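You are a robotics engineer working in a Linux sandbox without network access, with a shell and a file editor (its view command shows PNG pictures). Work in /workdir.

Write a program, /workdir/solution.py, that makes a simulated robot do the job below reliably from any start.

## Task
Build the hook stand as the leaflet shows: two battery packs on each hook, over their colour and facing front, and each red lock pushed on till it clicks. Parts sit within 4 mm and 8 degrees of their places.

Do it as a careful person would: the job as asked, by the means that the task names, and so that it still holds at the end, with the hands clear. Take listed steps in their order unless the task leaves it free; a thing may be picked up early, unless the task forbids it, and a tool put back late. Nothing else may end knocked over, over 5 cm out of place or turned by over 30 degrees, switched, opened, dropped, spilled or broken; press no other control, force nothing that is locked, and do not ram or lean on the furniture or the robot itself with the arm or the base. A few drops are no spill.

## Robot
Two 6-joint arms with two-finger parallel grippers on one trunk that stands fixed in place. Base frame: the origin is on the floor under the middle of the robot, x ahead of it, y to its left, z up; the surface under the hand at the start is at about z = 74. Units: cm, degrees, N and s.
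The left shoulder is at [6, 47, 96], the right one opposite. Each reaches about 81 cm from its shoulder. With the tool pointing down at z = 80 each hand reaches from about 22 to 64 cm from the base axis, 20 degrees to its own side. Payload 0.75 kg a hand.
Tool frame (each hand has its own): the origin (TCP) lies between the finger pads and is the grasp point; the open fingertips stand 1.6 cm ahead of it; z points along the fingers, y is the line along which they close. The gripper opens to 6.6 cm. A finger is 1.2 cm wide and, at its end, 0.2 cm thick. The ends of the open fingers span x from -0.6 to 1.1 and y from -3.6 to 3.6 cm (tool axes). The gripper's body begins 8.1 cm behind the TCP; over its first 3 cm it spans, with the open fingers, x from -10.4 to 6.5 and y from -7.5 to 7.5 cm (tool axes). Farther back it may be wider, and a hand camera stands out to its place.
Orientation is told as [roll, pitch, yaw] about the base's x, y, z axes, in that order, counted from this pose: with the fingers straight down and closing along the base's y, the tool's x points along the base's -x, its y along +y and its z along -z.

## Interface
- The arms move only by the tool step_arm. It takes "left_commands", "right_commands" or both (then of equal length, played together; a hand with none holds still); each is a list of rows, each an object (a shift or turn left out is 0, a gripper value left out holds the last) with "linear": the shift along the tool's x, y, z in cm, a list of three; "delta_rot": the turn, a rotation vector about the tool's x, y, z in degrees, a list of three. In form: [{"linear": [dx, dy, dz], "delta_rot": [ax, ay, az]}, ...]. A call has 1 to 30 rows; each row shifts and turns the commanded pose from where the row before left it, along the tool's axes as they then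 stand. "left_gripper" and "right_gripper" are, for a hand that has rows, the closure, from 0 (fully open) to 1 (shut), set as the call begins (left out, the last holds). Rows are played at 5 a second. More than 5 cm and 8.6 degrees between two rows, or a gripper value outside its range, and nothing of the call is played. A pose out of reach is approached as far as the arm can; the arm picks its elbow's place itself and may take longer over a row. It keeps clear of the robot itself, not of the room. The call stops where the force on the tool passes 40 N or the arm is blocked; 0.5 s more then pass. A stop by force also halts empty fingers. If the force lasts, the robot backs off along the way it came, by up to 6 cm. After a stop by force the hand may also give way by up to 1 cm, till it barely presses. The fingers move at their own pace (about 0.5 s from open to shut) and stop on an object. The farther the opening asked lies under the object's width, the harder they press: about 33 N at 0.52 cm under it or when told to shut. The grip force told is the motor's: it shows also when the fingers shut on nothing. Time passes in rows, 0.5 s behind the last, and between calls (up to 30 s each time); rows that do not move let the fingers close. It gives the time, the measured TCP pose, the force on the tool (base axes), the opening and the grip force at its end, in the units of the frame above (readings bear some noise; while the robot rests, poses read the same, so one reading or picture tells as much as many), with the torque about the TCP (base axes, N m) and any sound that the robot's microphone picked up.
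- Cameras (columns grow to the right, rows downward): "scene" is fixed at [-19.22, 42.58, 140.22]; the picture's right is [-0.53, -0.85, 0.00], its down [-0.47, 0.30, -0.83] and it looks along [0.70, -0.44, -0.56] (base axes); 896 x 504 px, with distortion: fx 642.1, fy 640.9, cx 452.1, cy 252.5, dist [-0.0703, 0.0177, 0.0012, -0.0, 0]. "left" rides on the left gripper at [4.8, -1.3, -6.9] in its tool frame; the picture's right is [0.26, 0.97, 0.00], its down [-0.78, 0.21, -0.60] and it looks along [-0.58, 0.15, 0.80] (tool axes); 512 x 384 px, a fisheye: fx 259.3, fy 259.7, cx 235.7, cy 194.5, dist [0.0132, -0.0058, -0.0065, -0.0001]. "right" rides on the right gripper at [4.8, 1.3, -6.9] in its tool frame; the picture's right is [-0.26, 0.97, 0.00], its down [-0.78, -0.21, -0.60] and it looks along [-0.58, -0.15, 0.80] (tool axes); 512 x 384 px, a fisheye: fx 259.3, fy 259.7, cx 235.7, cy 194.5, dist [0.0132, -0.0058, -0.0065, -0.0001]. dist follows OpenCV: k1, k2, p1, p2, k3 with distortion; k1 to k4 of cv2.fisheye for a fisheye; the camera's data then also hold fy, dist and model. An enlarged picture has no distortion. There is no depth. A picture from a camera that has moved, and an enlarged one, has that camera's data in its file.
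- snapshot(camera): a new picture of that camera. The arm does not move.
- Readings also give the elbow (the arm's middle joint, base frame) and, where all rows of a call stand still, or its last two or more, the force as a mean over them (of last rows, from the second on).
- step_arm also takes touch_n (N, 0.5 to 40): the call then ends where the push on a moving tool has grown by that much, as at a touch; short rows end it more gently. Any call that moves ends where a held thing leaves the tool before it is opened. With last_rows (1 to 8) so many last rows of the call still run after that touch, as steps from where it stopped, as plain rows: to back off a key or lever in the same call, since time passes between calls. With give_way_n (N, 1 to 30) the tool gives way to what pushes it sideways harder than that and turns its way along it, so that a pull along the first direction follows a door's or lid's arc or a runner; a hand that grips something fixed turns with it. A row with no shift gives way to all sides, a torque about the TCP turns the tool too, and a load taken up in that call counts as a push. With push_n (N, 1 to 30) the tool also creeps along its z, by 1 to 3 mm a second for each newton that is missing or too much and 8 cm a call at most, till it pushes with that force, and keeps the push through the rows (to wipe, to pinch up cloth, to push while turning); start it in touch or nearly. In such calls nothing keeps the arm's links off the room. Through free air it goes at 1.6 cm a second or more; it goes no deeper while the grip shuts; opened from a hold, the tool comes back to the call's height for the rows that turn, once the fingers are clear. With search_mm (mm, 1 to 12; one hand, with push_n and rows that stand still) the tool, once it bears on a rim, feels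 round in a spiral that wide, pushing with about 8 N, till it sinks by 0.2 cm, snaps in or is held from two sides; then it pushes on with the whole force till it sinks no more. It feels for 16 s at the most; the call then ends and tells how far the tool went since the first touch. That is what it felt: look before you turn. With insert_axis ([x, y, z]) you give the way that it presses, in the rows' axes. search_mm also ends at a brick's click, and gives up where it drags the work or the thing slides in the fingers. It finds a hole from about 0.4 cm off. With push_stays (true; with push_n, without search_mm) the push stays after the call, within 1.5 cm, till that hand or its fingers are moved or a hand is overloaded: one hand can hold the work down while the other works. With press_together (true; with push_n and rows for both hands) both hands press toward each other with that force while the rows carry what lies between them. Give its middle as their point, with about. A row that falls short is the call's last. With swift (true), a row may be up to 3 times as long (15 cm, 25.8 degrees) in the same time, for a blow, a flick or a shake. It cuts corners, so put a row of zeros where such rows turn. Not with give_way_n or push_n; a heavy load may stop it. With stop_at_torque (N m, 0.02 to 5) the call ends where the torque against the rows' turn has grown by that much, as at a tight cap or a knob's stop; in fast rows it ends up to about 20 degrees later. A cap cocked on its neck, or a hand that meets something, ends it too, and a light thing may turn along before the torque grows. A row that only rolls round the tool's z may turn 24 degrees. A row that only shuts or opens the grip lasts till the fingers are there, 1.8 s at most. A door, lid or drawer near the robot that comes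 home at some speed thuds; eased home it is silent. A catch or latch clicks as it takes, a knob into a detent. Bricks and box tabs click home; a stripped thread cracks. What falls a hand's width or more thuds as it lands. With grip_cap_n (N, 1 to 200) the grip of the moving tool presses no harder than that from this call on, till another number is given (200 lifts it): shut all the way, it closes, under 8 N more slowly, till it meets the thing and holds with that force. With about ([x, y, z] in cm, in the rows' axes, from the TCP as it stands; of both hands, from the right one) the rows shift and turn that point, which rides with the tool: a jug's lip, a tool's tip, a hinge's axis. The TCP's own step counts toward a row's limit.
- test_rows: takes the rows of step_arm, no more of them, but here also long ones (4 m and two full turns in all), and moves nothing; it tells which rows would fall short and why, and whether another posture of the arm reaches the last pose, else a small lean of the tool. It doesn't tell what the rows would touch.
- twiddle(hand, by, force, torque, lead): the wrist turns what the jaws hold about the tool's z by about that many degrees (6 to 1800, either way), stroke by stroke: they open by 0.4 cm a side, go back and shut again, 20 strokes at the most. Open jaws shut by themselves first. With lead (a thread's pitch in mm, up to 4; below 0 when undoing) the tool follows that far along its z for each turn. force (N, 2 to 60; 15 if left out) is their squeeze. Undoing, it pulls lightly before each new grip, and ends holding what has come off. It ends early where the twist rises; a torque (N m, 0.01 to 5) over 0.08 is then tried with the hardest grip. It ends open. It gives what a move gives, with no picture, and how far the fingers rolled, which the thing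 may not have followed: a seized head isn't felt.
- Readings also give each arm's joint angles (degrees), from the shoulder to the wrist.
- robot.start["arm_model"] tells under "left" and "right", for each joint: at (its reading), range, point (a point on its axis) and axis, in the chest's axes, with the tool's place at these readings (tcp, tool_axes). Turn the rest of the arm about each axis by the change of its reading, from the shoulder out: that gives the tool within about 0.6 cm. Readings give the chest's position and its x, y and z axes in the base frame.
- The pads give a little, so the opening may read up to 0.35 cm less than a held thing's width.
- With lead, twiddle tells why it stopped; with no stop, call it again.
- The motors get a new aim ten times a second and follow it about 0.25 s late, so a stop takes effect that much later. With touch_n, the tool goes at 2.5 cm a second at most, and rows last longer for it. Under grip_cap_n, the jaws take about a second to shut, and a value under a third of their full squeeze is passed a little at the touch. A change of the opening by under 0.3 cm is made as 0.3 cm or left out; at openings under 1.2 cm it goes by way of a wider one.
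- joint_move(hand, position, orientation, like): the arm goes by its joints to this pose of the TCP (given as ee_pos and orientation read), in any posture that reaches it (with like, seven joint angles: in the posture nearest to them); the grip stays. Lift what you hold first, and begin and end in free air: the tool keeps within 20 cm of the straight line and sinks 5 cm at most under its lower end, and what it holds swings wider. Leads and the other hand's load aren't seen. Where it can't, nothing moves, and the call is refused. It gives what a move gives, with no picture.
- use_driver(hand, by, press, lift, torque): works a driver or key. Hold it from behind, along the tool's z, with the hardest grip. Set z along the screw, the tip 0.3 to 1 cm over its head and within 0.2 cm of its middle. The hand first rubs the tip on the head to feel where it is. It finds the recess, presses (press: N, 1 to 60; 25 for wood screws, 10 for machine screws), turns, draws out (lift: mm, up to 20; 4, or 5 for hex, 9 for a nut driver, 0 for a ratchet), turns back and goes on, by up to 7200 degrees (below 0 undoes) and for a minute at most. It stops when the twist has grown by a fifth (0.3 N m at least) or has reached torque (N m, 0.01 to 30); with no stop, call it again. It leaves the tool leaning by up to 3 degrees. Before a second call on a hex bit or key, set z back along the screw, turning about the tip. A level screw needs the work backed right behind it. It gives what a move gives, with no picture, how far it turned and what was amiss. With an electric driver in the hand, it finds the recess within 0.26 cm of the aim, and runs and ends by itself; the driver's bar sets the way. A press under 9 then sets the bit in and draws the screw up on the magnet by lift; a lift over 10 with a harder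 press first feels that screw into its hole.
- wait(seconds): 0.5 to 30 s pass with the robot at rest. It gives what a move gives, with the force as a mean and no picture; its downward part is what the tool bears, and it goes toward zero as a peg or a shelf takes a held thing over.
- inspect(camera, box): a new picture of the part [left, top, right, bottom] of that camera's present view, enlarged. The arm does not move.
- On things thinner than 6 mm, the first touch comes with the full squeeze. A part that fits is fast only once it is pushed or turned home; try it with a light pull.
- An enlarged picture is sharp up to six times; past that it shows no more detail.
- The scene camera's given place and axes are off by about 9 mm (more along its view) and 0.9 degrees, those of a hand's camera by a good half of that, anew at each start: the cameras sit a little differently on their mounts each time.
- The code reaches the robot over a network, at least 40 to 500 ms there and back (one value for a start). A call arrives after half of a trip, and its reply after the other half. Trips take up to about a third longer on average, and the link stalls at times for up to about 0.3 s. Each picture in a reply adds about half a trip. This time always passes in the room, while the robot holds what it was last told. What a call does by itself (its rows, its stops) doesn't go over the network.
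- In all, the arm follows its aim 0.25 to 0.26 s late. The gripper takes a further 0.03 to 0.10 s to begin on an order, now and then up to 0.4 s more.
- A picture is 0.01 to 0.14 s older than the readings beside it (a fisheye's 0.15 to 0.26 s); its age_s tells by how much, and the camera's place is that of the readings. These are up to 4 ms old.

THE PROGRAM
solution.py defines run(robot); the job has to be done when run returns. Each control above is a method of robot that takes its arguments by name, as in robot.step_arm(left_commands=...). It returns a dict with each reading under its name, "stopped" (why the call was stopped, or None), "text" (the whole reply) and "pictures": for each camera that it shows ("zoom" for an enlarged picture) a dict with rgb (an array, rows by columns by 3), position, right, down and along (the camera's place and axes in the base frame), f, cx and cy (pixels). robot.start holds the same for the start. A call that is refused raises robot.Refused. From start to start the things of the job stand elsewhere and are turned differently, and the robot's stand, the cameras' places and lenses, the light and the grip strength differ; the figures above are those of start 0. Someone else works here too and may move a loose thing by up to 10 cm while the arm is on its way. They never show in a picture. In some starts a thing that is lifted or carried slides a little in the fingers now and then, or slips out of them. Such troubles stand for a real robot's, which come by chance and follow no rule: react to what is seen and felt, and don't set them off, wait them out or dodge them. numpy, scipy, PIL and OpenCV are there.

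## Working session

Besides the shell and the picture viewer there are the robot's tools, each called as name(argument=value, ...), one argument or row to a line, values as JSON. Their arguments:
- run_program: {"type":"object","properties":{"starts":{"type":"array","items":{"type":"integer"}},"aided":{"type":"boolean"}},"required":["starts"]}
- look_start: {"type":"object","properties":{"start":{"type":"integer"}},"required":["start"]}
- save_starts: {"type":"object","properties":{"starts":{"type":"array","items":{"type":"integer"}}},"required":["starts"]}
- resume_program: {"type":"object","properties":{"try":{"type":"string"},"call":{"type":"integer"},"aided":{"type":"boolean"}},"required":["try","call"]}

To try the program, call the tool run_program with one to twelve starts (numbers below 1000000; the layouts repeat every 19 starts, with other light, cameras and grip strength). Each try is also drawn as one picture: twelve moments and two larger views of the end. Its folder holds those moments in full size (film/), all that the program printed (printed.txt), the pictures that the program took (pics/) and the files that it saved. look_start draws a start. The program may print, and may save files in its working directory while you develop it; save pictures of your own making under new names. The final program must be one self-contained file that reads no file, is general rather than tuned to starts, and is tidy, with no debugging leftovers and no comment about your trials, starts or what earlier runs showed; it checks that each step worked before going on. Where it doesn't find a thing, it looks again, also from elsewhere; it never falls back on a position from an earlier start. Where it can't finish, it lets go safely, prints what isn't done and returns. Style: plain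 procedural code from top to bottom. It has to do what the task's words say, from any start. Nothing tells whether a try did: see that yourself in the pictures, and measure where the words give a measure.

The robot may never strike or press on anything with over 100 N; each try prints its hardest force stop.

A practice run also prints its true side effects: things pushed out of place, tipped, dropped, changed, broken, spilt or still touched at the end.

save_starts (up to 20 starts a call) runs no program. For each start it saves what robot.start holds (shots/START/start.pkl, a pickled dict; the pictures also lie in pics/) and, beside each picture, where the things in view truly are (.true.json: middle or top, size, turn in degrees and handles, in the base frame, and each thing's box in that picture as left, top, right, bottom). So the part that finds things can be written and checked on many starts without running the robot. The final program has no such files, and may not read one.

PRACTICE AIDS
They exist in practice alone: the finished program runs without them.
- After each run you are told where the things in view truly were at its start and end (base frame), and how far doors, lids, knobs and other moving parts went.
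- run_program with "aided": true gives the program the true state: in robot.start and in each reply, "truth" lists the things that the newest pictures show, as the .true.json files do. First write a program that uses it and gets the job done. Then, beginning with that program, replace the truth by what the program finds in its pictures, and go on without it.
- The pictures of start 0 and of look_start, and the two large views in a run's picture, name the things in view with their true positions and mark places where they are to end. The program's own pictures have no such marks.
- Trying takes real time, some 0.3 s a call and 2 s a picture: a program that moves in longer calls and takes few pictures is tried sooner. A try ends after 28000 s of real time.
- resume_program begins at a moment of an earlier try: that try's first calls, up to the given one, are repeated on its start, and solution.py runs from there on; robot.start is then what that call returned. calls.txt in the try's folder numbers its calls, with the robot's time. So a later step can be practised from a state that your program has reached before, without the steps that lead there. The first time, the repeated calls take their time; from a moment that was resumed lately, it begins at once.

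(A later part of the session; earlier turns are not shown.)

```bash
cd /workdir/src; cat a_base.py
```

```text
"""Builds the hook stand: crossbar, four hooks, two rounds of packs, four locks.

The program keeps one estimate (a Kalman filter) of the arms' joint errors, the cameras' mounts and
the poses of all parts, and corrects it by fitting the parts' outlines to enlarged pictures.  Each
part is looked at, picked, passed to the other hand if need be, measured in the fingers, fitted and
checked.  Units are cm and degrees; poses are 4 x 4 matrices; a twist is a turn followed by a shift.
"""
import itertools

import cv2
import numpy as np
from numpy.linalg import inv, norm, solve
from scipy.spatial import ConvexHull
from scipy.spatial.transform import Rotation


# ---------------------------------------------------------------- poses

def pose(at=(0, 0, 0), turn=(0, 0, 0)):
    """The pose (or array of poses) with this origin and this rotation vector."""
    at, turn = np.broadcast_arrays(np.asarray(at, float), np.asarray(turn, float))
    T = np.tile(np.eye(4), at.shape[:-1] + (1, 1))
    if turn.any():
        R = Rotation.from_rotvec(np.radians(turn).reshape(-1, 3)).as_matrix()
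        T[..., :3, :3] = R.reshape(at.shape[:-1] + (3, 3))
    T[..., :3, 3] = at
    return T


def spin(axis, angle):
    """A turn (or array of turns) about the axis 'x', 'y' or 'z'."""
    i, j = {'x': (1, 2), 'y': (2, 0), 'z': (0, 1)}[axis]
    angle = np.radians(angle)
    T = np.tile(np.eye(4), np.shape(angle) + (1, 1))
    T[..., i, i] = T[..., j, j] = np.cos(angle)
    T[..., j, i] = np.sin(angle)
    T[..., i, j] = -np.sin(angle)
    return T


def twist(T):
    turn = Rotation.from_matrix(T[..., :3, :3]).as_rotvec(degrees=True)
    return np.concatenate([turn, T[..., :3, 3]], axis=-1)


def untwist(d):
    return pose(d[..., 3:], d[..., :3])


def adjoint(T):
    """Takes a small twist in the frame T into the frame that T is given in."""
    A = np.kron(np.eye(2), T[:3, :3])
    A[3:, :3] = np.radians(np.cross(T[:3, 3], T[:3, :3].T).T)
    return A


def carry(T, points):
    return points @ np.swapaxes(T[..., :3, :3], -1, -2) + T[..., None, :3, 3]


def unit(v):
    return v / (norm(v, axis=-1, keepdims=True) + 1e-12)


def blend(A, B, step=2.5, angle=5.0):
    """Poses on the straight way from A (left out) to B."""
    d = twist(inv(A) @ B)
    n = int(max(norm(d[3:]) / step, norm(d[:3]) / angle)) + 1
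    return A @ untwist(np.outer(np.arange(1, n + 1) / n, d))


# ---------------------------------------------------------------- the arms

SIDE = {'left': 1, 'right': -1}
OTHER = {'left': 'right', 'right': 'left'}
SHOULDER = np.array([6.0, 47.0, 96.0])
UPPER_ARM, FOREARM, HAND, ELBOW_BEND = 30.58, 30.0, 19.98, 11.25
LOWEST = np.array([-60, -70, 23, -172, 10, -172])
HIGHEST = np.array([100, 68, 160, 172, 112, 172])
REST = np.array([5.0, -25, 120, 0, 70, 0])
TOOL_DOWN = np.diag([-1.0, 1, -1])
FULL_OPENING = 6.6


def arm_frames(hand, q):
    """Shoulder, elbow and tool poses for the six joint angles q (or an array of them)."""
    s = SIDE[hand]
    shoulder = pose(SHOULDER * [1, s, 1]) @ spin('z', -s * q[..., 0]) @ spin('y', q[..., 1] + ELBOW_BEND)
    elbow = shoulder @ pose((0, 0, UPPER_ARM)) @ spin('y', q[..., 2] - ELBOW_BEND)
    wrist = spin('z', -s * q[..., 3]) @ spin('y', q[..., 4]) @ spin('z', -s * q[..., 5])
    return shoulder, elbow, elbow @ pose((0, 0, FOREARM)) @ wrist @ pose((0, 0, HAND))


def forward(hand, q):
    return arm_frames(hand, q)[2]


def inverse(hand, T):
    """Joint angles for the tool pose T; out of reach, the elbow comes out straight."""
    s = SIDE[hand]
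    x, y, z = np.moveaxis(T[..., :3, 3] - HAND * T[..., :3, 2] - SHOULDER * [1, s, 1], -1, 0)
    cosine = (x * x + y * y + z * z - UPPER_ARM ** 2 - FOREARM ** 2) / (2 * UPPER_ARM * FOREARM)
    bend = np.arccos(np.clip(cosine, -1, 1))
    lean = np.arctan2(np.hypot(x, y), z) - np.arctan2(FOREARM * np.sin(bend), UPPER_ARM + FOREARM * np.cos(bend))
    waist = np.arctan2(y, x)
    M = spin('y', -np.degrees(lean + bend)) @ spin('z', -np.degrees(waist)) @ T
    q = [-s * waist, lean, bend, -s * np.arctan2(M[..., 1, 2], M[..., 0, 2]),
         np.arccos(np.clip(M[..., 2, 2], -1, 1)), -s * np.arctan2(M[..., 2, 1], -M[..., 2, 0])]
    return np.degrees(np.stack(q, -1)) + [0, -ELBOW_BEND, ELBOW_BEND, 0, 0, 0]


def screws(hand, q):
    """The tool's twist, in its own frame, for one degree of each joint (a column each)."""
    return twist(inv(forward(hand, q)) @ forward(hand, q + np.eye(6) * 0.01)).T / 0.01


def gravity_torque(hand, q):
    """The arm's own weight on each joint, in N m."""
    _, elbow, tool = arm_frames(hand, q + np.vstack([np.zeros(6), np.eye(6) * 0.01]))
    energy = 0.0981 * (0.75 * elbow[:, 2, 3] + (0.35 * tool @ [0, 0, -HAND, 1] + 0.9 * tool @ [-1.5, 0, -11.5, 1])[:, 2])
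    return (energy[0] - energy[1:]) / np.radians(0.01)


# ---------------------------------------------------------------- shapes, made of convex solids

COLOURS = {
    'vague': (0.4, 0.4, 0.4), 'table': (0.62, 0.50, 0.33), 'board': (0.62, 0.60, 0.52), 'wood': (0.55, 0.40, 0.22),
    'dark': (0.20, 0.21, 0.23), 'black': (0.10, 0.10, 0.10), 'white': (0.72, 0.74, 0.75), 'steel': (0.45, 0.47, 0.52),
    'red': (0.65, 0.12, 0.12), 'teal': (0.15, 0.42, 0.47), 'orange': (0.75, 0.35, 0.12),
    'purple': (0.35, 0.18, 0.52), 'green': (0.28, 0.52, 0.16)}
MATERIALS = list(COLOURS)
VAGUE, TABLE = 0, 1     # these two hide and obstruct, but their edges are not used
MOST_PLANES = 14


def span(half, middle=0.0):
    return middle - half, middle + half


def box(x, y, z):
    return np.array(list(itertools.product(*map(np.atleast_1d, (x, y, z)))), float)


def capped(x, y, z, cx, cy, cz):
    """A box with its top edges chamfered."""
    return np.vstack([box(x, y, (z[0], z[1] - cz)), box((x[0] + cx, x[1] - cx), (y[0] + cy, y[1] - cy), z[1])])


def lathe(rings, sides):
    """A round solid along x, from (x, radius) pairs."""
    a = np.arange(sides) * 2 * np.pi / sides
    return np.vstack([np.c_[np.full(sides, x), r * np.cos(a), r * np.sin(a)] for x, r in rings])


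def make_shape(solids, spacing=0.5):
    """Edges (for outlines), planes (for rays and clearances) and sample points of (material, corners) solids."""
    edges, planes, points = [], [], []
    for k, (_, corners) in enumerate(solids):
        hull = ConvexHull(corners)
        faces, face_of = np.unique(hull.equations.round(6), axis=0, return_inverse=True)
        face_of = face_of.ravel()
        for t, triangle in enumerate(hull.simplices):
            for c, neighbour in enumerate(hull.neighbors[t]):
                n1, n2 = faces[face_of[t], :3], faces[face_of[neighbour], :3]
                if face_of[t] < face_of[neighbour] and n1 @ n2 < 0.99999:
                    a, b = corners[np.delete(triangle, c)]
                    edges.append(np.r_[a, b, n1, n2, k])
                    points.append(np.linspace(a, b, int(norm(b - a) / spacing) + 2))
        if len(faces) > MOST_PLANES:
            normals = np.vstack([lathe([(0, 1)], MOST_PLANES - 2), (1, 0, 0), (-1, 0, 0)])
            faces = np.c_[normals, -(corners @ normals.T).max(0)]
        planes.append(np.resize(faces, (MOST_PLANES, 4)))
        grid = box(*[np.linspace(lo, hi, int((hi - lo) / (2 * spacing)) + 2) for lo, hi in zip(corners.min(0), corners.max(0))])
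        points.append(grid[(grid @ faces[:, :3].T + faces[:, 3]).max(1) < 1e-4])
    edges, points = np.array(edges), np.vstack(points)
    return {'a': edges[:, 0:3], 'b': edges[:, 3:6], 'n1': edges[:, 6:9], 'n2': edges[:, 9:12],
            'solid': edges[:, 12].astype(int), 'planes': np.array(planes),
            'corners': np.array([box(*zip(c.min(0), c.max(0))) for _, c in solids]),
            'material': np.array([MATERIALS.index(m) for m, _ in solids]),
            'points': points[np.unique(np.round(points / (0.6 * spacing)), axis=0, return_index=True)[1]]}


# The gripper, in the tool's frame; a finger's y counts from its pad.
FINGER_SECTIONS = [box((-0.15, 0.86), (0, 0.13), 1.6), box((-1.9, 1.81), (0.49, 2.28), -3.2),
                   box((-2.8, 2.95), (0.55, 2.85), -4.6), box((-3.1, 2.95), (0.6, 2.9), -7.7)]
FINGER_SOLIDS = [(m, np.vstack(FINGER_SECTIONS[k:k + 2])) for k, m in enumerate(('black', 'vague', 'vague'))]
FINGER = {s: make_shape([(m, corners * [1, s, 1]) for m, corners in FINGER_SOLIDS], 0.6) for s in (1, -1)}
PALM = {hand: make_shape([('vague', box((-2.6, 2.2), span(7.6), (-10.8, -7.7))),
                          ('vague', box((2.2, 6.7), span(1.1, -1.5 * s), (-9.9, -7.6))),
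                          ('vague', box((-11.2, -2.6), span(2.7), (-14.6, -9.6))),
                          ('vague', box(span(3.0), span(3.0), (-23, -10.8)))], 0.9) for hand, s in SIDE.items()}
LINK = make_shape([('vague', box(span(3.0), span(3.0), (-2, 29)))], 2.0)
TRUNK = make_shape([('vague', box((-15, 17.5), span(65), (75, 83.5)))]
                   + [('vague', box(span(8, 6), span(8, 47 * s), (83, 99))) for s in (1, -1)], 20)

# The kit.  Its frame lies on the board, x away from the robot; the leaflet gives the order of the colours.
LABELS = {'teal': 11.1, 'orange': 3.7, 'purple': -3.7, 'green': -11.1}
PACK_SLOTS = [(-18.5, 22.3, 'purple'), (-18.5, 39.5, 'orange'), (-7.5, 22.3, 'teal'), (-7.5, 39.5, 'green'),
              (-7.5, 30.9, 'purple'), (3.5, 22.3, 'green'), (3.5, 30.9, 'orange'), (3.5, 39.5, 'teal')]
RACK_PLACES = [-22.2 - 5.8 * k for k in range(4)]
BOARD_TOP = 74.8
BAR_SEAT, NOTCH_FLOOR, PEG_LEVEL, PEG_TIP = 14.55, 2.52, -1.45, -8.9
HOLE_MIDDLE, HANG_POINT = 3.38, 3.83


def finger_pair(width):
    return make_shape([(m, (corners + [0, width / 2, 0]) * [1, s, 1]) for s in (1, -1) for m, corners in FINGER_SOLIDS], 5)


def kit_solids():
    solids = [('table', box((-29.3, 50), (-100, 60), (-4, -0.8))),
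              ('board', box((-24.4, 9.45), span(42.95), (-0.8, 0))),
              ('wood', box(span(0.48, 3.5), (-42, -20), (0, 5.45))),
              ('vague', np.vstack([box((12, 25), span(45), -0.8), box((21, 25), span(45), 30)]))]
    for s in (1, -1):
        solids += [('vague', box(span(0.3, x + s * 1.2), span(1.9, y), (0, 2))) for x, y, _ in PACK_SLOTS]
        solids += [('vague', box(span(0.8, -13.5), span(0.2, y + s * 1.15), (0, 0.3))) for y in RACK_PLACES]
        solids += [('vague', box(span(0.25, -20 + s * 0.85), span(1, y), (0, 1))) for y in (12, -12)]
    return solids


def stand_solids():
    solids = [('dark', box((-12.43, 4.5), span(16.98), (0, 0.6)))]
    solids += [(colour, box(span(1.38, -10.67), span(2.98, y), (0.3, 0.61))) for colour, y in LABELS.items()]
    for s in (1, -1):
        post = [box(span(1), (14.6, 16.8), (0.3, BAR_SEAT)), capped(span(0.65), (16.2, 16.8), (12, 16.68), 0, 0.15, 0.22)]
        post += [capped((0.55, 1), (14.6, 16.8), (12, 16.68), 0.15, 0.15, 0.22) * [t, 1, 1] for t in (1, -1)]
        solids += [('dark', corners * [1, s, 1]) for corners in post]
    return solids


def bar_solids():
    ends = np.r_[-16.1, np.ravel([span(1.32, y) for y in sorted(LABELS.values())]), 16.1].reshape(-1, 2)
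    teeth = [('white', capped(span(0.5), y, (2.2, 3.1), 0.18, 0.18, 0.35)) for y in ends]
    return [('white', box(span(0.5), span(16.1), (0, NOTCH_FLOOR)))] + teeth


def hook_solids():
    y = span(1.19)
    peg = lathe([(PEG_TIP, 0.08), (PEG_TIP + 0.3, 0.2), (-0.7, 0.2)], 12) + [0, 0, PEG_LEVEL]
    return [('steel', corners) for corners in (box((-0.86, -0.55), y, (-2.35, 0.1)), box((0.53, 0.82), y, (-1.8, 0.1)),
                                               box((-0.86, 0.82), y, (0, 0.26)), peg)]


def pack_solids(colour):
    x = span(0.125)
    card = [box(x, span(2.8), (-4.75, 2.88)), box(x, span(2.8), (4.11, 4.75))]
    card += [np.vstack([box(x, (1.32, 2.8), 2.88), box(x, (0, 2.8), 4.11)]) * [1, s, 1] for s in (1, -1)]
    return [(colour, corners) for corners in card] + [('vague', box(span(0.85), span(2.25), (-4.3, 1.3)))]


def lock_solids():
    return [('red', lathe([(-0.98, 0.78), (-0.86, 0.9), (0.86, 0.9), (0.98, 0.78)], 20))]


def scenery(bodies):
    """The solids of (name, shape, pose) bodies as one table."""
    corners = np.vstack([carry(T, shape['corners']) for _, shape, T in bodies])
    return {'planes': np.vstack([shape['planes'] @ inv(T) for _, shape, T in bodies]),
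            'low': corners.min(1), 'high': corners.max(1),
            'material': np.concatenate([shape['material'] for _, shape, _ in bodies]),
            'owner': np.concatenate([[name] * len(shape['planes']) for name, shape, _ in bodies])}


def cast(scene, eye, rays, skip=None):
    """For the rays eye + t * ray: t at the first hit and the solid hit (-1: none); skip is a solid for each ray."""
    rays = np.where(np.abs(rays) < 1e-9, 1e-9, rays)
    t0, t1 = (scene['low'] - eye) / rays[:, None], (scene['high'] - eye) / rays[:, None]
    near = np.maximum(np.minimum(t0, t1).max(2), 0) < np.maximum(t0, t1).min(2)
    if skip is not None:
        near[np.arange(len(rays)), skip] = False
    r, s = np.nonzero(near)
    slope = np.einsum('npk,nk->np', scene['planes'][s, :, :3], rays[r])
    t = -(scene['planes'] @ np.r_[eye, 1])[s] / np.where(slope == 0, 1e-12, slope)
    enter, leave = np.where(slope < 0, t, -np.inf).max(1), np.where(slope < 0, np.inf, t).min(1)
    hits = np.full(near.shape, np.inf)
    hits[r, s] = np.where((enter > 0) & (enter < leave), enter, np.inf)
    first = hits.min(1)
    return first, np.where(np.isfinite(first), hits.argmin(1), -1)


def clearance(scene, points, margin=0.0, most=2.0):
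    """For each set of points (sets x points x 3), its least distance from the scenery, less the points' margins."""
    least = np.full(len(points), most)
    margin = np.broadcast_to(margin, points.shape[1])
    far = most + margin.max()
    low, high = points.min(1)[:, None] - far, points.max(1)[:, None] + far
    near = ((low < scene['high']) & (high > scene['low'])).all(2)
    for s in np.nonzero(near.any(0))[0]:
        sets = np.nonzero(near[:, s])[0]
        inside = True
        for k in range(3):
            inside = inside & (np.abs(points[sets, :, k] - (scene['low'][s, k] + scene['high'][s, k]) / 2)
                               < far + (scene['high'][s, k] - scene['low'][s, k]) / 2)
        i, j = np.nonzero(inside)
        gaps = (scene['planes'][s, :, :3] @ points[sets[i], j].T + scene['planes'][s, :, 3:]).max(0)
        np.minimum.at(least, sets[i], gaps - margin[j])
    return least
```

```bash
cd /workdir/src; cat b_vision.py
```

```text
# ---------------------------------------------------------------- the estimate
#
# w['nodes'] is a tree of frames.  Each node has six errors in the filter, whose covariance is w['P']:
# for an arm its joints' zero errors, for a camera or a thing a twist in its own frame.

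def tool_reading(reply, hand):
    T = pose(reply[hand + '_ee_pos'])
    T[:3, :3] = Rotation.from_euler('xyz', reply[hand + '_orientation'], degrees=True).as_matrix() @ TOOL_DOWN
    return T


def camera_reading(picture):
    T = pose(picture['position'])
    T[:3, :3] = Rotation.from_matrix(np.c_[picture['right'], picture['down'], picture['along']]).as_matrix()
    return T


def take_readings(w, reply):
    for hand in SIDE:
        arm = w['nodes'][hand]
        arm['tool'] = tool_reading(reply, hand)
        arm['width'] = reply[hand + '_gripper_width']
        before = arm.get('q')
        arm['q'] = np.delete(reply[hand + '_joint angles'], 2)
        if before is not None:
            travel = np.minimum(np.abs(arm['q'] - before).sum() / 60, 1)
            w['P'][arm['slot'], arm['slot']] += travel * np.diag([0.04, 0.04, 0.04, 0.08, 0.08, 0.08]) ** 2
        exact = inverse(hand, arm['tool'])
        if np.abs(exact - arm['q']).max() < 0.4:
            arm['q'] = exact


def add_node(w, name, spread, **fields):
    n = len(w['P'])
    w['P'] = np.pad(w['P'], (0, 6))
    w['P'][n:, n:] = np.diag(np.square(spread))
    w['nodes'][name] = dict(fields, slot=slice(n, n + 6))


def frame(w, name):
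    """A node's pose in the base frame, and how that pose's twist (in base axes) follows from the filter's errors."""
    if name is None:
        return np.eye(4), np.zeros((6, len(w['P'])))
    node = w['nodes'][name]
    T, J = frame(w, node['parent'])
    if name in SIDE:
        T = forward(name, node['q'] + node['zero']) @ inv(forward(name, node['q'])) @ node['tool']
        J[:, node['slot']] = adjoint(T) @ screws(name, node['q'] + node['zero'])
    else:
        T = T @ node['T']
        J[:, node['slot']] = adjoint(T)
    return T, J


def where(w, name, seen_from=None):
    return inv(frame(w, seen_from)[0]) @ frame(w, name)[0]


def relative(w, name, seen_from):
    """The pose of a node in another's frame, and how its twist (in its own axes) follows from the filter's errors."""
    (A, JA), (B, JB) = frame(w, seen_from), frame(w, name)
    return inv(A) @ B, adjoint(inv(B)) @ (JB - JA)


def correct(w, H, information, pull):
    """Kalman update by a measurement of H @ errors, given as its information matrix and vector."""
    gain = w['P'] @ H.T @ inv(np.eye(len(H)) + information @ H @ w['P'] @ H.T)
    errors = gain @ pull
    w['P'] -= gain @ information @ H @ w['P']
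    w['P'] = (w['P'] + w['P'].T) / 2
    for name, node in w['nodes'].items():
        if name in SIDE:
            node['zero'] = node['zero'] + errors[node['slot']]
        else:
            node['T'] = node['T'] @ untwist(errors[node['slot']])


def loosen(w, name, spread, about=(0, 0, 0)):
    """Admits that a thing may have moved: by this spread in its parent's axes, turning about a point of its own."""
    node = w['nodes'][name]
    A = adjoint(pose(about) @ inv(pose(-node['T'][:3, 3]) @ node['T']))
    w['P'][node['slot'], node['slot']] += A @ np.diag(np.square(spread)) @ A.T


def attach(w, name, parent):
    """From now on the thing moves with another parent."""
    node = w['nodes'][name]
    T, H = relative(w, name, parent)
    F = np.eye(len(w['P']))
    F[node['slot']] = H
    w['P'] = F @ w['P'] @ F.T
    node.update(parent=parent, T=T)


def put(w, name, parent, T, spread):
    """Forgets what was known of a thing's pose and sets it anew."""
    node = w['nodes'][name]
    w['P'][node['slot']] = 0
    w['P'][:, node['slot']] = 0
    node.update(parent=parent, T=T)
    loosen(w, name, spread)


def gripper_bodies(hand, T, width):
    return [(hand, FINGER[s], T @ pose((0, s * width / 2, 0))) for s in (1, -1)] + [(hand, PALM[hand], T)]


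def arm_bodies(w, hand):
    arm = w['nodes'][hand]
    shoulder, elbow, _ = arm_frames(hand, arm['q'] + arm['zero'])
    return gripper_bodies(hand, where(w, hand), arm['width']) + [(hand, LINK, shoulder), (hand, LINK, elbow)]


def thing_bodies(w, leave_out=()):
    return [(name, node['shape'], where(w, name)) for name, node in w['nodes'].items()
            if 'shape' in node and not node.get('lost') and name not in leave_out]


# ---------------------------------------------------------------- fitting outlines to pictures

def tint(rgb):
    """Two colour ratios and the (played down) brightness, all as logarithms."""
    log = np.log(rgb + np.float32(0.04))
    return np.stack([log[..., 0] - log[..., 1], log[..., 2] - log[..., 1], 0.35 * log.mean(-1)], -1)


TINTS = tint(np.array(list(COLOURS.values())))


def project(picture, points):
    return points[..., :2] / np.maximum(points[..., 2:], 1e-3) * picture['f'] + picture['centre']


def pixels(image, at):
    at = at.astype(np.float32)
    return cv2.remap(image, at[..., 0], at[..., 1], cv2.INTER_LINEAR, borderMode=cv2.BORDER_REPLICATE)


def outline(picture, camera, scene, body, spacing):
    """Points on the visible silhouette of a body, with outward normals (camera frame) and expected contrast."""
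    name, shape, T = body
    M = inv(camera) @ T
    a, b = carry(M, shape['a']), carry(M, shape['b'])
    n1, n2 = shape['n1'] @ M[:3, :3].T, shape['n2'] @ M[:3, :3].T
    good = ((n1 * a).sum(1) * (n2 * a).sum(1) < 0) & (shape['material'][shape['solid']] > TABLE)
    (height, width), f, (cx, cy) = picture['image'].shape[:2], picture['f'], picture['centre']
    start, end = np.zeros(len(a)), np.ones(len(a))
    for border in ((f, 0, cx - 4), (-f, 0, width - 5 - cx), (0, f, cy - 4), (0, -f, height - 5 - cy)):
        da, db = a @ border, b @ border
        crossing = da / np.where(da == db, 1e-9, da - db)
        good &= (da > 0) | (db > 0)
        start = np.where(da < 0, np.maximum(start, crossing), start)
        end = np.where(db < 0, np.minimum(end, crossing), end)
    edge = np.nonzero(good & (end > start))[0]
    a, b = (a + start[:, None] * (b - a))[edge], (a + end[:, None] * (b - a))[edge]
    total = np.floor(np.cumsum(norm(project(picture, a) - project(picture, b), axis=1)) / spacing + 0.5).astype(int)
    count = np.diff(total, prepend=0)
    k = np.repeat(np.arange(len(edge)), count)
    if not len(k):
        return None
    a, b, edge = a[k], b[k], edge[k]
    u = (np.arange(len(k)) - (total - count)[k] + 0.5) / count[k]
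    X = a + (u * a[:, 2] / (u * a[:, 2] + (1 - u) * b[:, 2]))[:, None] * (b - a)
    N = unit(np.cross(a, b))
    N *= np.sign((N * (n1 + n2)[edge]).sum(1))[:, None]
    beside = X + np.maximum(1.5 * X[:, 2:] / f, 0.04) * N
    own = (scene['owner'] == name).argmax() + shape['solid'][edge]
    t, hit = cast(scene, camera[:3, 3], np.vstack([X, beside]) @ camera[:3, :3].T, np.r_[own, own])
    gap = (t.reshape(2, -1) - 1) * norm(X, axis=1)
    material, behind = scene['material'][own], np.where(hit < 0, VAGUE, scene['material'][hit])[len(X):]
    keep = (gap[0] > -0.03) & (gap[1] > -0.3) & (behind != material)
    if not keep.any():
        return None
    contrast = unit(TINTS[material] - TINTS[behind]) * (behind != VAGUE)[:, None]
    return X[keep], N[keep], contrast[keep]


def edges_near(picture, X, N, contrast, reach):
    """Along each outline point's normal: the distances (pixels) and merits of the five best edges within reach."""
    at, normal = project(picture, X), unit(N[:, :2])
    d = np.arange(-reach - 3, reach + 4)
    line = at[:, None] + d[:, None] * normal[:, None]
    profile = np.mean([pixels(picture['image'], line + s * (normal[:, None, ::-1] * [1, -1])) for s in (-3, -1, 1, 3)], 0)
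    inside, outside = (profile[:, :-4] + profile[:, 1:-3]) / 2, (profile[:, 3:-1] + profile[:, 4:]) / 2
    step = norm((inside - outside) @ np.float32([[1, 0, 0.2], [-1, -1, 0.2], [0, 1, 0.2]]), axis=2)
    before, here, after = step[:, :-2], step[:, 1:-1], step[:, 2:]
    peak = (here > before) & (here >= after)
    distance = d[3:-3] + peak * 0.5 * (before - after) / np.minimum(before + after - 2 * here, -1e-9)
    change = (tint(inside) - tint(outside))[:, 1:-1]
    strength = (change ** 2).sum(2)
    agreement = np.where(contrast.any(1)[:, None], (unit(change) * contrast[:, None]).sum(2), 0.5)
    merit = peak * strength / (strength + 0.05 ** 2) * np.clip(0.4 + 0.8 * agreement, 0.1, 1)
    best = np.argsort(-merit, 1)[:, :5]
    return np.take_along_axis(distance, best, 1), np.take_along_axis(merit, best, 1)


def fit(picture, camera, group, others, prior):
    """Moves a rigid group of bodies, within the prior (a covariance in the first one's frame), onto the picture's edges.

    Returns the twist found, the information that the edges give on it, the number of outline points and the
    share of them that lie on an edge; or None if too little of the group is in view.
    """
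    T = group[0][2]
    moved, root = np.eye(4), np.linalg.cholesky(prior + 1e-8 * np.eye(6))
    random = np.random.default_rng(0)
    reach = None
    for _ in range(5):
        bodies = [(name, shape, T @ moved @ inv(T) @ B) for name, shape, B in group]
        scene = scenery(bodies + others)
        found = [o for o in (outline(picture, camera, scene, body, picture['spacing']) for body in bodies) if o]
        if sum(len(o[0]) for o in found) < 8:
            return None
        X, N, contrast = map(np.vstack, zip(*found))
        M = inv(T @ moved) @ camera
        gradient = (N * (picture['f'] / X[:, 2] / norm(N[:, :2], axis=1))[:, None]) @ M[:3, :3].T
        J = np.c_[np.radians(np.cross(carry(M, X), gradient)), gradient]
        W = J @ root
        first = reach is None
        reach = int(np.clip(3 * np.percentile(norm(W, axis=1), 80) + 4 if first else reach / 3, 5, 70))
        distance, merit = edges_near(picture, X, N, contrast, reach)
        so_far = solve(root, twist(moved))
        x = random.normal(size=(min(reach ** 2 // 4, 300), 6)) * (1 if first else min(reach / np.median(norm(W, axis=1)) / 4, 1))
        x[0] = 0
        for blur in np.geomspace(max(reach / 5, 1.5), 1.2, 4 if reach < 8 else 12):
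            miss = distance - (x @ W.T)[..., None]
            match = merit * np.exp(-0.5 * (miss / blur) ** 2)
            total = match.sum(2) + 0.15
            best = np.argsort(((x + so_far) ** 2).sum(1) * 1.5 - np.log(total).sum(1))[:max(len(x) // 2, 3)]
            x, miss, match, total = x[best], miss[best], match[best], total[best]
            weight, pull = match.sum(2) / total / (3 * blur ** 2), (match * miss).sum(2) / total / (3 * blur ** 2)
            x = x + solve((W.T * weight[:, None]) @ W + np.eye(6), (pull @ W - x - so_far)[..., None])[..., 0]
        moved = moved @ untwist(root @ x[0])
        if reach == 5 and np.abs(W @ x[0]).max() < 2.5:
            break
    return {'twist': twist(moved), 'information': (J.T * weight[0]) @ J, 'points': len(X),
            'support': (match[0].sum(1) / total[0]).mean() / 0.87}


def measure(w, picture, names, least_support=0.55):
    """Fits the named things, as one rigid group, to the picture, and corrects the estimate if they are there."""
    camera = picture['camera']
    bodies = thing_bodies(w) + arm_bodies(w, 'left') + arm_bodies(w, 'right')
    if names[0] in SIDE:
        group = [(names[0], finger_pair(w['nodes'][names[0]]['width']), where(w, names[0]))]
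    else:
        group = [body for name in names for body in bodies if body[0] == name]
    _, H = relative(w, names[0], camera)
    radius = np.clip(np.ptp(group[0][1]['points'], axis=0).max() / 2, 1, 25)
    floor = np.diag(np.repeat([np.degrees(0.03 / radius), 0.03], 3) ** 2) * len(names) ** 0.5
    prior = H @ w['P'] @ H.T + floor
    result = fit(picture, where(w, camera), group, [body for body in bodies if body[0] not in names], prior)
    if result and result['support'] >= least_support:
        information = result['information']
        floor = floor + np.diag(np.repeat(0.06 * norm(result['twist'].reshape(2, 3), axis=1), 3) ** 2)
        soften = inv(np.eye(6) + information @ floor)
        correct(w, H, soften @ information, soften @ (information + inv(prior)) @ result['twist'])
    return result


def lens_pixels(lens, points):
    """Where points (camera frame) lie in a camera's plain picture."""
    off_axis = norm(points[:, :2], axis=1, keepdims=True)
    angle = np.arctan2(off_axis, points[:, 2:])
    if lens['model'] != 'fisheye':
        angle = np.tan(np.minimum(angle, 1.0))
    return unit(points[:, :2]) * angle * (1 + lens['dist'][0] * angle ** 2) * lens['f'] + [lens['cx'], lens['cy']]


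def take_picture(w, eye, points=None):
    """An enlarged picture of these points (base frame), or of all that the camera sees."""
    camera = eye + ' camera'
    lens = w['nodes'][camera]['lens']
    size = np.array(lens['rgb'].shape[1::-1])
    low, high = (np.zeros(2), size) if eye == 'scene' else (np.array([40, 0]), np.array([430, 330]))
    if points is not None:
        at = np.clip(lens_pixels(lens, carry(inv(where(w, camera)), points)), low, high)
        middle, half = (at.min(0) + at.max(0)) / 2, max(np.ptp(at, axis=0).max() / 2 + 12, 45)
        low, high = np.maximum(middle - half, low), np.minimum(middle + half, high)
    zoom = w['robot'].inspect(camera=eye, box=[int(v) for v in (*low, *high)])['pictures']['zoom']
    return {'camera': camera, 'f': zoom['f'], 'centre': np.array([zoom['cx'], zoom['cy']]) - 0.25,
            'image': cv2.GaussianBlur(zoom['rgb'].astype(np.float32) / 255, (0, 0), 0.8),
            'spacing': 7 if points is None else 10}


def observe(w, picture, first=()):
    """Corrects the estimate by all things in the picture; returns each one's support."""
    def doubt(name):
        T, H = relative(w, name, picture['camera'])
        return np.sqrt(np.trace((H @ w['P'] @ H.T)[3:, 3:])) / norm(T[:3, 3]) * picture['f']

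    things = [body[0] for body in thing_bodies(w)]
    if doubt('stand') > 6:
        resting = [name for name in things if w['nodes'][name]['parent'] not in SIDE and name != 'stand']
        measure(w, picture, ['stand'] + resting, 0.45)
    support = {}
    for name in sorted(things, key=lambda n: (n not in ('stand', 'kit'), n in first)):
        result = measure(w, picture, [name])
        if result:
            support[name] = result['support']
    return support
```

```bash
cd /workdir/src; cat c_motion.py
```

```text
# ---------------------------------------------------------------- moving

SAG = np.array([0, 0.16, 0.15, 0.64, 0.28, 0])          # degrees that a joint gives per N m of weight
DEAD_BAND = np.array([0.3, 0.19, 0.19, 0.05, 0.03, 0.3])  # degrees that it trails by friction, plus 0.07 per N m


class Setback(Exception):
    """A step did not work; the caller looks at how things stand and goes on from there."""


def joints(w, hand):
    return w['nodes'][hand]['q'] + w['nodes'][hand]['zero']


def held_by(w, hand):
    return next((name for name, node in w['nodes'].items() if node['parent'] == hand and 'shape' in node), None)


def reset_aim(w, hand):
    """Sets the motors' aim, which a stop leaves unknown, to where the arm is."""
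    arm = w['nodes'][hand]
    q = arm['q'] - SAG * gravity_torque(hand, arm['q'])
    arm.update(aim=forward(hand, q), push=np.zeros(6), drift=np.zeros(6))
    angles = Rotation.from_matrix(arm['aim'][:3, :3] @ TOOL_DOWN).as_euler('xyz', degrees=True)
    try:
        take_readings(w, w['robot'].joint_move(hand=hand, position=arm['aim'][:3, 3].tolist(),
                                               orientation=angles.tolist(), like=np.insert(q, 2, 0).tolist()))
    except w['robot'].Refused:
        pass


def send_rows(w, hand, rows, **options):
    for k in range(0, len(rows), 30):
        reply = w['robot'].step_arm(**{hand + '_commands': rows[k:k + 30]}, **options)
        take_readings(w, reply)
        if reply['stopped']:
            reset_aim(w, hand)
            raise Setback('the %s arm stopped: %s' % (hand, reply['stopped']))
    return reply


def play(w, hand, path, still=3, free=True, extra=0.0, pace=4.8, **options):
    """Leads the arm through these true joint angles, aiming off for weight and friction."""
    arm = w['nodes'][hand]
    rows, at = [], arm['q']
    for q in path:
        wanted = q - arm['zero']
        weight = gravity_torque(hand, wanted)
        moves = np.abs(wanted - at) > 0.04
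        arm['push'] = np.where(moves, np.sign(wanted - at), 0.5 * arm['push'])
        at = np.where(moves, wanted, at)
        aim = wanted - SAG * weight - arm['drift'] + arm['push'] * (DEAD_BAND + 0.07 * np.abs(weight)) + extra
        for T in blend(arm['aim'], forward(hand, aim), pace, 1.73 * pace):
            d = twist(inv(arm['aim']) @ T)
            rows.append({'linear': d[3:].tolist(), 'delta_rot': d[:3].tolist()})
            arm['aim'] = T
    reply = send_rows(w, hand, rows + [{}] * still, **options)
    if free:
        arm['drift'] = np.clip(arm['drift'] + 0.5 * (arm['q'] - at), -2, 2)
    return reply


def reachable(q, margin=0.0):
    return ((q > LOWEST + margin) & (q < HIGHEST - margin)).all(-1)


def go_straight(w, hand, T, step=2.0, **options):
    path = inverse(hand, blend(where(w, hand), T, step))
    if not reachable(path, -4).all() or np.abs(np.diff(np.vstack([joints(w, hand), path]), axis=0)).max() > 40:
        raise Setback('the %s arm cannot go straight there' % hand)
    return play(w, hand, path, **options)


def settle(w, hand, T, within=0.09, tries=3, **options):
    """Goes straight to the tool pose T and corrects what is left; returns how far off the tool ends."""
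    for _ in range(tries):
        go_straight(w, hand, T, **options)
        off = twist(inv(T) @ where(w, hand))
        if norm(off[3:]) < within and norm(off[:3]) < 5 * within:
            break
    return norm(off[3:])


def set_grip(w, hand, opening, force=200):
    closure = float(np.clip(1 - opening / FULL_OPENING, 0, 1))
    rows = [{}] * (3 if force == 200 else 7)
    return send_rows(w, hand, rows, **{hand + '_gripper': closure, 'grip_cap_n': force})


def hand_points(hand, width):
    """Sample points of a gripper in its tool frame, and the room that each should keep."""
    points = np.vstack([carry(T, shape['points']) for _, shape, T in gripper_bodies(hand, np.eye(4), width)])
    return points, np.interp(points[:, 2], (-8, -3, 1.6), (0.6, 0.3, 0))


def arm_room(hand, q, points, margin, scene):
    """The clearance of the hand (given by its points) and the forearm in each of the postures q."""
    _, elbow, tool = arm_frames(hand, q)
    return np.minimum(clearance(scene, carry(tool, points), margin), clearance(scene, carry(elbow, LINK['points']), 0.8))


def obstacles(w, hand, leave_out=()):
    return scenery(thing_bodies(w, leave_out) + arm_bodies(w, OTHER[hand]) + [('trunk', TRUNK, np.eye(4))])


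def joint_line(hand, a, b):
    """Postures from a (left out) to b, spaced for one row each."""
    tools = forward(hand, np.linspace(a, b, 9))
    d = twist(inv(tools[:-1]) @ tools[1:])
    n = int(8 * max(norm(d[:, 3:], axis=1).max() / 3.5, norm(d[:, :3], axis=1).max() / 7)) + 1
    return np.linspace(a, b, n + 1)[1:]


def find_way(w, hand, goal):
    """Postures that lead the arm, and what it holds, to the goal posture without touching anything."""
    load = held_by(w, hand)
    points, margin = hand_points(hand, w['nodes'][hand]['width'])
    if load:
        cargo = carry(w['nodes'][load]['T'], w['nodes'][load]['shape']['points'])
        points, margin = np.vstack([points, cargo]), np.r_[margin, np.zeros(len(cargo))]
    scene = obstacles(w, hand, [load])
    ends = np.array([joints(w, hand), goal])
    end_room, end_places = arm_room(hand, ends, points, margin, scene), forward(hand, ends)[:, :3, 3]

    def is_clear(a, b):
        q = np.linspace(a, b, 2 * len(joint_line(hand, a, b)) + 1)
        away = norm(forward(hand, q)[:, None, :3, 3] - end_places, axis=2)
        needed = np.minimum((np.minimum(end_room, 1.0) - 0.25 + 0.15 * away).min(1), 1.3)
        return all((arm_room(hand, q[k::4], points, margin, scene) >= needed[k::4]).all() for k in range(min(4, len(q))))

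    if is_clear(*ends):
        return joint_line(hand, *ends)
    random = np.random.default_rng(0)
    trees = [[[ends[0]]], [[ends[1]]]]
    for trial in range(300):
        side, size = trial % 2, min(4 + trial * 0.6, 35)
        branch = trees[side][random.integers(len(trees[side])) if trial > 60 else 0]
        jump = random.normal(size=6) * [0.5, 0.5, 0.7, 1, 0.7, 1] - [0, 0.8, 0, 0, 0, 0]
        q = np.clip(branch[-1] + size * jump + random.uniform(0, 0.4) * (ends[1 - side] - branch[-1]), LOWEST, HIGHEST)
        if is_clear(branch[-1], q):
            trees[side].append(branch + [q])
            for other in [trees[1 - side][0]] + trees[1 - side][1:][-3:]:
                if is_clear(q, other[-1]):
                    stops = (branch + [q] + other[::-1])[::1 - 2 * side]
                    return np.vstack([np.vstack([joint_line(hand, a, b), b]) for a, b in zip(stops, stops[1:])])
    raise Setback('the %s arm finds no free way' % hand)


def travel(w, hand, goal, **options):
    """Moves the arm to a posture or tool pose through free air."""
    q = inverse(hand, goal) if goal.ndim == 2 else goal
    if not reachable(q, -4):
        raise Setback('the %s arm cannot reach there' % hand)
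    play(w, hand, find_way(w, hand, q), still=4, **options)


def rest(w, hand):
    if np.abs(joints(w, hand) - REST).max() > 8:
        travel(w, hand, REST)


# ---------------------------------------------------------------- choosing grasps

DOWN = pose(turn=(0, 180, 0))
BACK_OFF = 4.5
PASS_COST = 5.0


def pinches(points, turns, depth, width, cost):
    """Grasps (tool poses in the part's frame) that pinch each point, in each turn, so deep behind the fingertips."""
    turns = np.reshape(turns, (-1, 4, 4))
    return [{'tool': pose(point) @ turn @ roll @ pose((0.08 * depth - 0.35, 0, depth - 1.6)), 'point': np.array(point, float),
             'width': width, 'cost': cost(point)}
            for point in points for turn in turns for roll in spin('z', (0, 180))]


def grasps_for(kind):
    """Ways to hold a part; the cost says how much less fit a way is for putting the part in its place."""
    around = np.arange(0, 360, 15)
    sideways = spin('x', np.arange(-75, 76, 15)) @ spin('z', 90) @ DOWN
    if kind == 'bar':
        level = spin('z', around) @ spin('x', 90) @ spin('y', -90) @ DOWN
        return (pinches([(0, y, 1.35) for y in (0, 7.4, -7.4)], sideways, 0.3, 1.0, lambda p: 0.2 * abs(p[1]))
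                + pinches([(0, y, 1.55) for y in (0, 7.4, -7.4)], level, 0.35, 3.1, lambda p: 0.2 * abs(p[1])))
    if kind == 'pack':
        return (pinches([(0, 0, z) for z in (3.4, 1.7, 0, -1.7, -3.4)], spin('y', around) @ DOWN, 0.8, 5.6, lambda p: 0.15 * (3.4 - p[2]))
                + pinches([(0, y, 2.8) for y in (1.8, -1.8)], sideways, 0.3, 0.26, lambda p: 2))
    round_about = spin('x', np.arange(0, 360, 22.5))[:, None] @ spin('y', np.arange(-72, 73, 12)) @ DOWN
    if kind == 'hook':
        return pinches([(x, 0, PEG_LEVEL) for x in (-2.6, -4.2, -5.8, -7.4)], round_about, 0.7, 0.4, lambda p: 0.6 * (-2.6 - p[0]))
    return pinches([(-0.1, 0, 0)], round_about, 0.4, 1.8, lambda p: 0)


def opening_for(grasp):
    return min(grasp['width'] + 1.7, FULL_OPENING)


def backed_off(tool, distances=BACK_OFF):
    return tool @ pose(np.multiply.outer(distances, (0, 0, -1)))


def make_kind(solids, kind, symmetries):
    shape = make_shape(solids)
    scene, grasps = scenery([(kind, shape, np.eye(4))]), []
    clouds = {}
    for grasp in grasps_for(kind):
        if grasp['width'] not in clouds:
            clouds[grasp['width']] = hand_points('left', opening_for(grasp))[0]
        if clearance(scene, carry(backed_off(grasp['tool'], np.array([0, 2.0])), clouds[grasp['width']]), most=0.5).min() > 0.35:
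            grasps.append(grasp)
    return {'name': kind, 'grasps': grasps, 'symmetries': symmetries}


def strain(q):
    """How awkward a posture is; infinite beyond the joints' limits."""
    beyond = np.maximum([-30, -40, 48, -140, 32, -140] - q, q - [80, 55, 140, 140, 92, 140]).clip(0) / [30, 30, 20, 30, 18, 30]
    return np.where(reachable(q, 1.0), (beyond ** 2).sum(-1), np.inf)


def postures(hand, tools, way):
    """For tool poses in the part's frame: the postures along the part's way, and backing off from its end."""
    tools = tools[..., None, :, :]
    return inverse(hand, np.concatenate([way @ tools, backed_off(way[-1] @ tools, np.array([2, BACK_OFF]))], -3))


def reach_cost(hand, tools, way):
    q = postures(hand, tools, way)
    camera_up = (way[-1] @ tools)[..., 2, :3] @ [-0.58, 0, 0.8]
    return np.where(np.ptp(q, axis=-2).max(-1) < 50, strain(q).max(-1), np.inf) + 1.5 * (camera_up + 1)


def room_cost(hand, grasp, way, scene):
    """Grows as the open hand's clearance along the way shrinks; infinite if it would touch something."""
    q = postures(hand, grasp['tool'], way)
    points, margin = hand_points(hand, opening_for(grasp))
    if carry(forward(hand, q[len(way) - 1]), points)[:, 2].min() < BOARD_TOP - 1.5:
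        return np.inf
    room = arm_room(hand, q, points, margin, scene).min()
    return np.inf if room < 0.03 else max(0.7 - room, 0) * 3


def turned(grasp, symmetry):
    """The same hold on the part after the part's frame is renamed by one of its symmetries."""
    return dict(grasp, tool=symmetry @ grasp['tool'], point=symmetry[:3, :3] @ grasp['point'] + symmetry[:3, 3],
                symmetry=symmetry)


def tools_of(grasps):
    return np.array([grasp['tool'] for grasp in grasps])


def workable(hand, grasps, way, scene, most, extra=0.0):
    """Up to so many (cost, grasp) pairs with which the hand can take the part along the way, cheapest first."""
    costs = reach_cost(hand, tools_of(grasps), way) + extra
    found = []
    for k in np.argsort(costs)[:np.isfinite(costs).sum()]:
        cost = costs[k] + room_cost(hand, grasps[k], way, scene)
        if np.isfinite(cost):
            found.append((cost, grasps[k]))
            if len(found) == most:
                break
    return sorted(found, key=lambda pair: pair[0])


def passing_costs(giver, grasp, grasps):
    """For each of the grasps: how tight it is for the other hand to take it while the giver holds the part."""
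    tools = tools_of(grasps)
    apart = np.degrees(np.arccos(np.clip(tools[:, :3, 2] @ grasp['tool'][:3, 2], -1, 1)))
    room = np.where((apart > 55) & (norm(np.array([g['point'] for g in grasps]) - grasp['point'], axis=1) > 1.2), 2.0, 0)
    scene = scenery([body for width in (grasp['width'], opening_for(grasp)) for body in gripper_bodies(giver, grasp['tool'], width)])
    for width in {g['width'] for g in grasps}:
        same = np.nonzero((room > 0) & [g['width'] == width for g in grasps])[0]
        for opening in (opening_for({'width': width}), width):
            points, margin = hand_points(OTHER[giver], opening)
            for k in range(0, len(same), 100):
                some = same[k:k + 100]
                room[some] = np.minimum(room[some], clearance(scene, carry(tools[some], points), 1.5 * margin))
    return np.where(room > 0.4, 2 * np.maximum(1.2 - room, 0) + (np.maximum(90 - apart, 0) / 30) ** 2, np.inf)


def meeting(w, name, holds, scene):
    """The cost and the part's pose for passing it between two (hand, grasp) holds."""
    turns = pose(turn=Rotation.random(1500, 0).as_rotvec(degrees=True))
    middle = np.mean([grasp['point'] for _, grasp in holds], axis=0)
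    places = carry(where(w, 'kit'), box((-24, -17), (-12, 0, 12), (11, 19, 27)))
    parts = (pose(places)[:, None] @ turns @ pose(-middle)).reshape(-1, 4, 4)
    costs = 0.06 * (parts[:, 2, :3] @ middle + parts[:, 2, 3] - BOARD_TOP)
    for hand, grasp in holds:
        q = inverse(hand, parts @ grasp['tool'])
        costs = costs + strain(q) + 0.5 * ((parts @ grasp['tool'])[:, 2, :3] @ [-0.58, 0, 0.8] + 1)
        parts, costs = parts[np.isfinite(costs)], costs[np.isfinite(costs)]
    for k in np.argsort(costs)[:150]:
        room = [clearance(scene, carry(parts[k:k + 1], w['nodes'][name]['shape']['points']), most=3.0)[0] - 1]
        links = []
        for hand, grasp in holds:
            q = postures(hand, grasp['tool'], parts[k:k + 1])
            fine = np.isfinite(strain(q)).all() and np.ptp(q, axis=0).max() < 30
            room.append(arm_room(hand, q, *hand_points(hand, opening_for(grasp)), scene).min() if fine else 0)
            links.append(arm_frames(hand, q[0])[1])
        room.append(clearance(scenery([('arm', LINK, links[0])]), carry(links[1], LINK['points'])[None], 5)[0])
        if min(room) > 1.5:
            return costs[k], parts[k]
    return np.inf, None


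def lifting_way(w, name):
    return pose(np.outer((3.2, 1.6, 0), (0, 0, 1))) @ where(w, name)


def plan(w, name, way, most_passes=3):
    """The cheapest chain of holds that takes the part to the end of its way.

    A chain is a list of (hand, grasp, pose of the part when that hand takes it); None if there is none.
    """
    node, kind = w['nodes'][name], w['nodes'][name]['kind']
    scene = scenery(thing_bodies(w, [name]) + [('trunk', TRUNK, np.eye(4))])
    if node['parent'] in SIDE:
        firsts = {node['parent']: [(0, dict(w['nodes'][node['parent']]['grasp'], tool=inv(node['T'])))]}
    else:
        firsts = {hand: workable(hand, kind['grasps'], lifting_way(w, name), scene, 150) for hand in SIDE}
    best = (np.inf, None)
    for hand, options in firsts.items():
        options = [(cost + grasp['cost'], turned(grasp, s)) for cost, grasp in options for s in kind['symmetries']]
        if options:
            costs, grasps = zip(*options)
            for cost, grasp in workable(hand, grasps, way, scene, 5, np.array(costs))[:1]:
                if cost < best[0]:
                    best = cost, [(hand, turned(grasp, inv(grasp['symmetry'])), None)]
    chains = [(cost, [(hand, grasp, None)]) for hand, options in firsts.items() for cost, grasp in options[:60]]
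    lasts = {}
    for passes in range(1, most_passes + 1):
        if best[0] < PASS_COST * passes + 3:
            break
        finished, longer = [], []
        for cost, chain in chains:
            giver, taker = chain[-1][0], OTHER[chain[-1][0]]
            if taker not in lasts:
                grasps = [turned(grasp, inv(s)) for grasp in kind['grasps'] for s in kind['symmetries'][:1]]
                lasts[taker] = [(c, turned(grasp, inv(s))) for s in kind['symmetries'] for c, grasp in
                                workable(taker, grasps, way, scene, 60, np.array([g['cost'] for g in grasps]))]
            if lasts[taker]:
                ends, grasps = zip(*lasts[taker])
                total = cost + PASS_COST + np.array(ends) + passing_costs(giver, chain[-1][1], grasps)
                finished += [(total[k], chain, grasps[k]) for k in np.argsort(total)[:3] if np.isfinite(total[k])]
        for cost, chain, grasp in sorted(finished, key=lambda entry: entry[0])[:12]:
            chain = chain + [(OTHER[chain[-1][0]], grasp, None)]
            for k in range(1, len(chain)):
                if cost < best[0]:
                    extra, part = meeting(w, name, [hold[:2] for hold in chain[k - 1:k + 1]], scene)
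                    cost, chain[k] = cost + extra - 1, (*chain[k][:2], part)
            if cost < best[0]:
                best = cost, chain
        if best[0] < PASS_COST * (passes + 1) + 3 or passes == most_passes:
            break
        random = np.random.default_rng(passes)
        for cost, chain in sorted(chains, key=lambda entry: entry[0] + random.uniform(0, 2))[:6]:
            total = cost + PASS_COST + passing_costs(chain[-1][0], chain[-1][1], kind['grasps'])
            longer += [(total[k], chain + [(OTHER[chain[-1][0]], kind['grasps'][k], None)])
                       for k in np.argsort(total + random.uniform(0, 2, len(total)))[:15] if np.isfinite(total[k])]
        chains = longer
    return best
```

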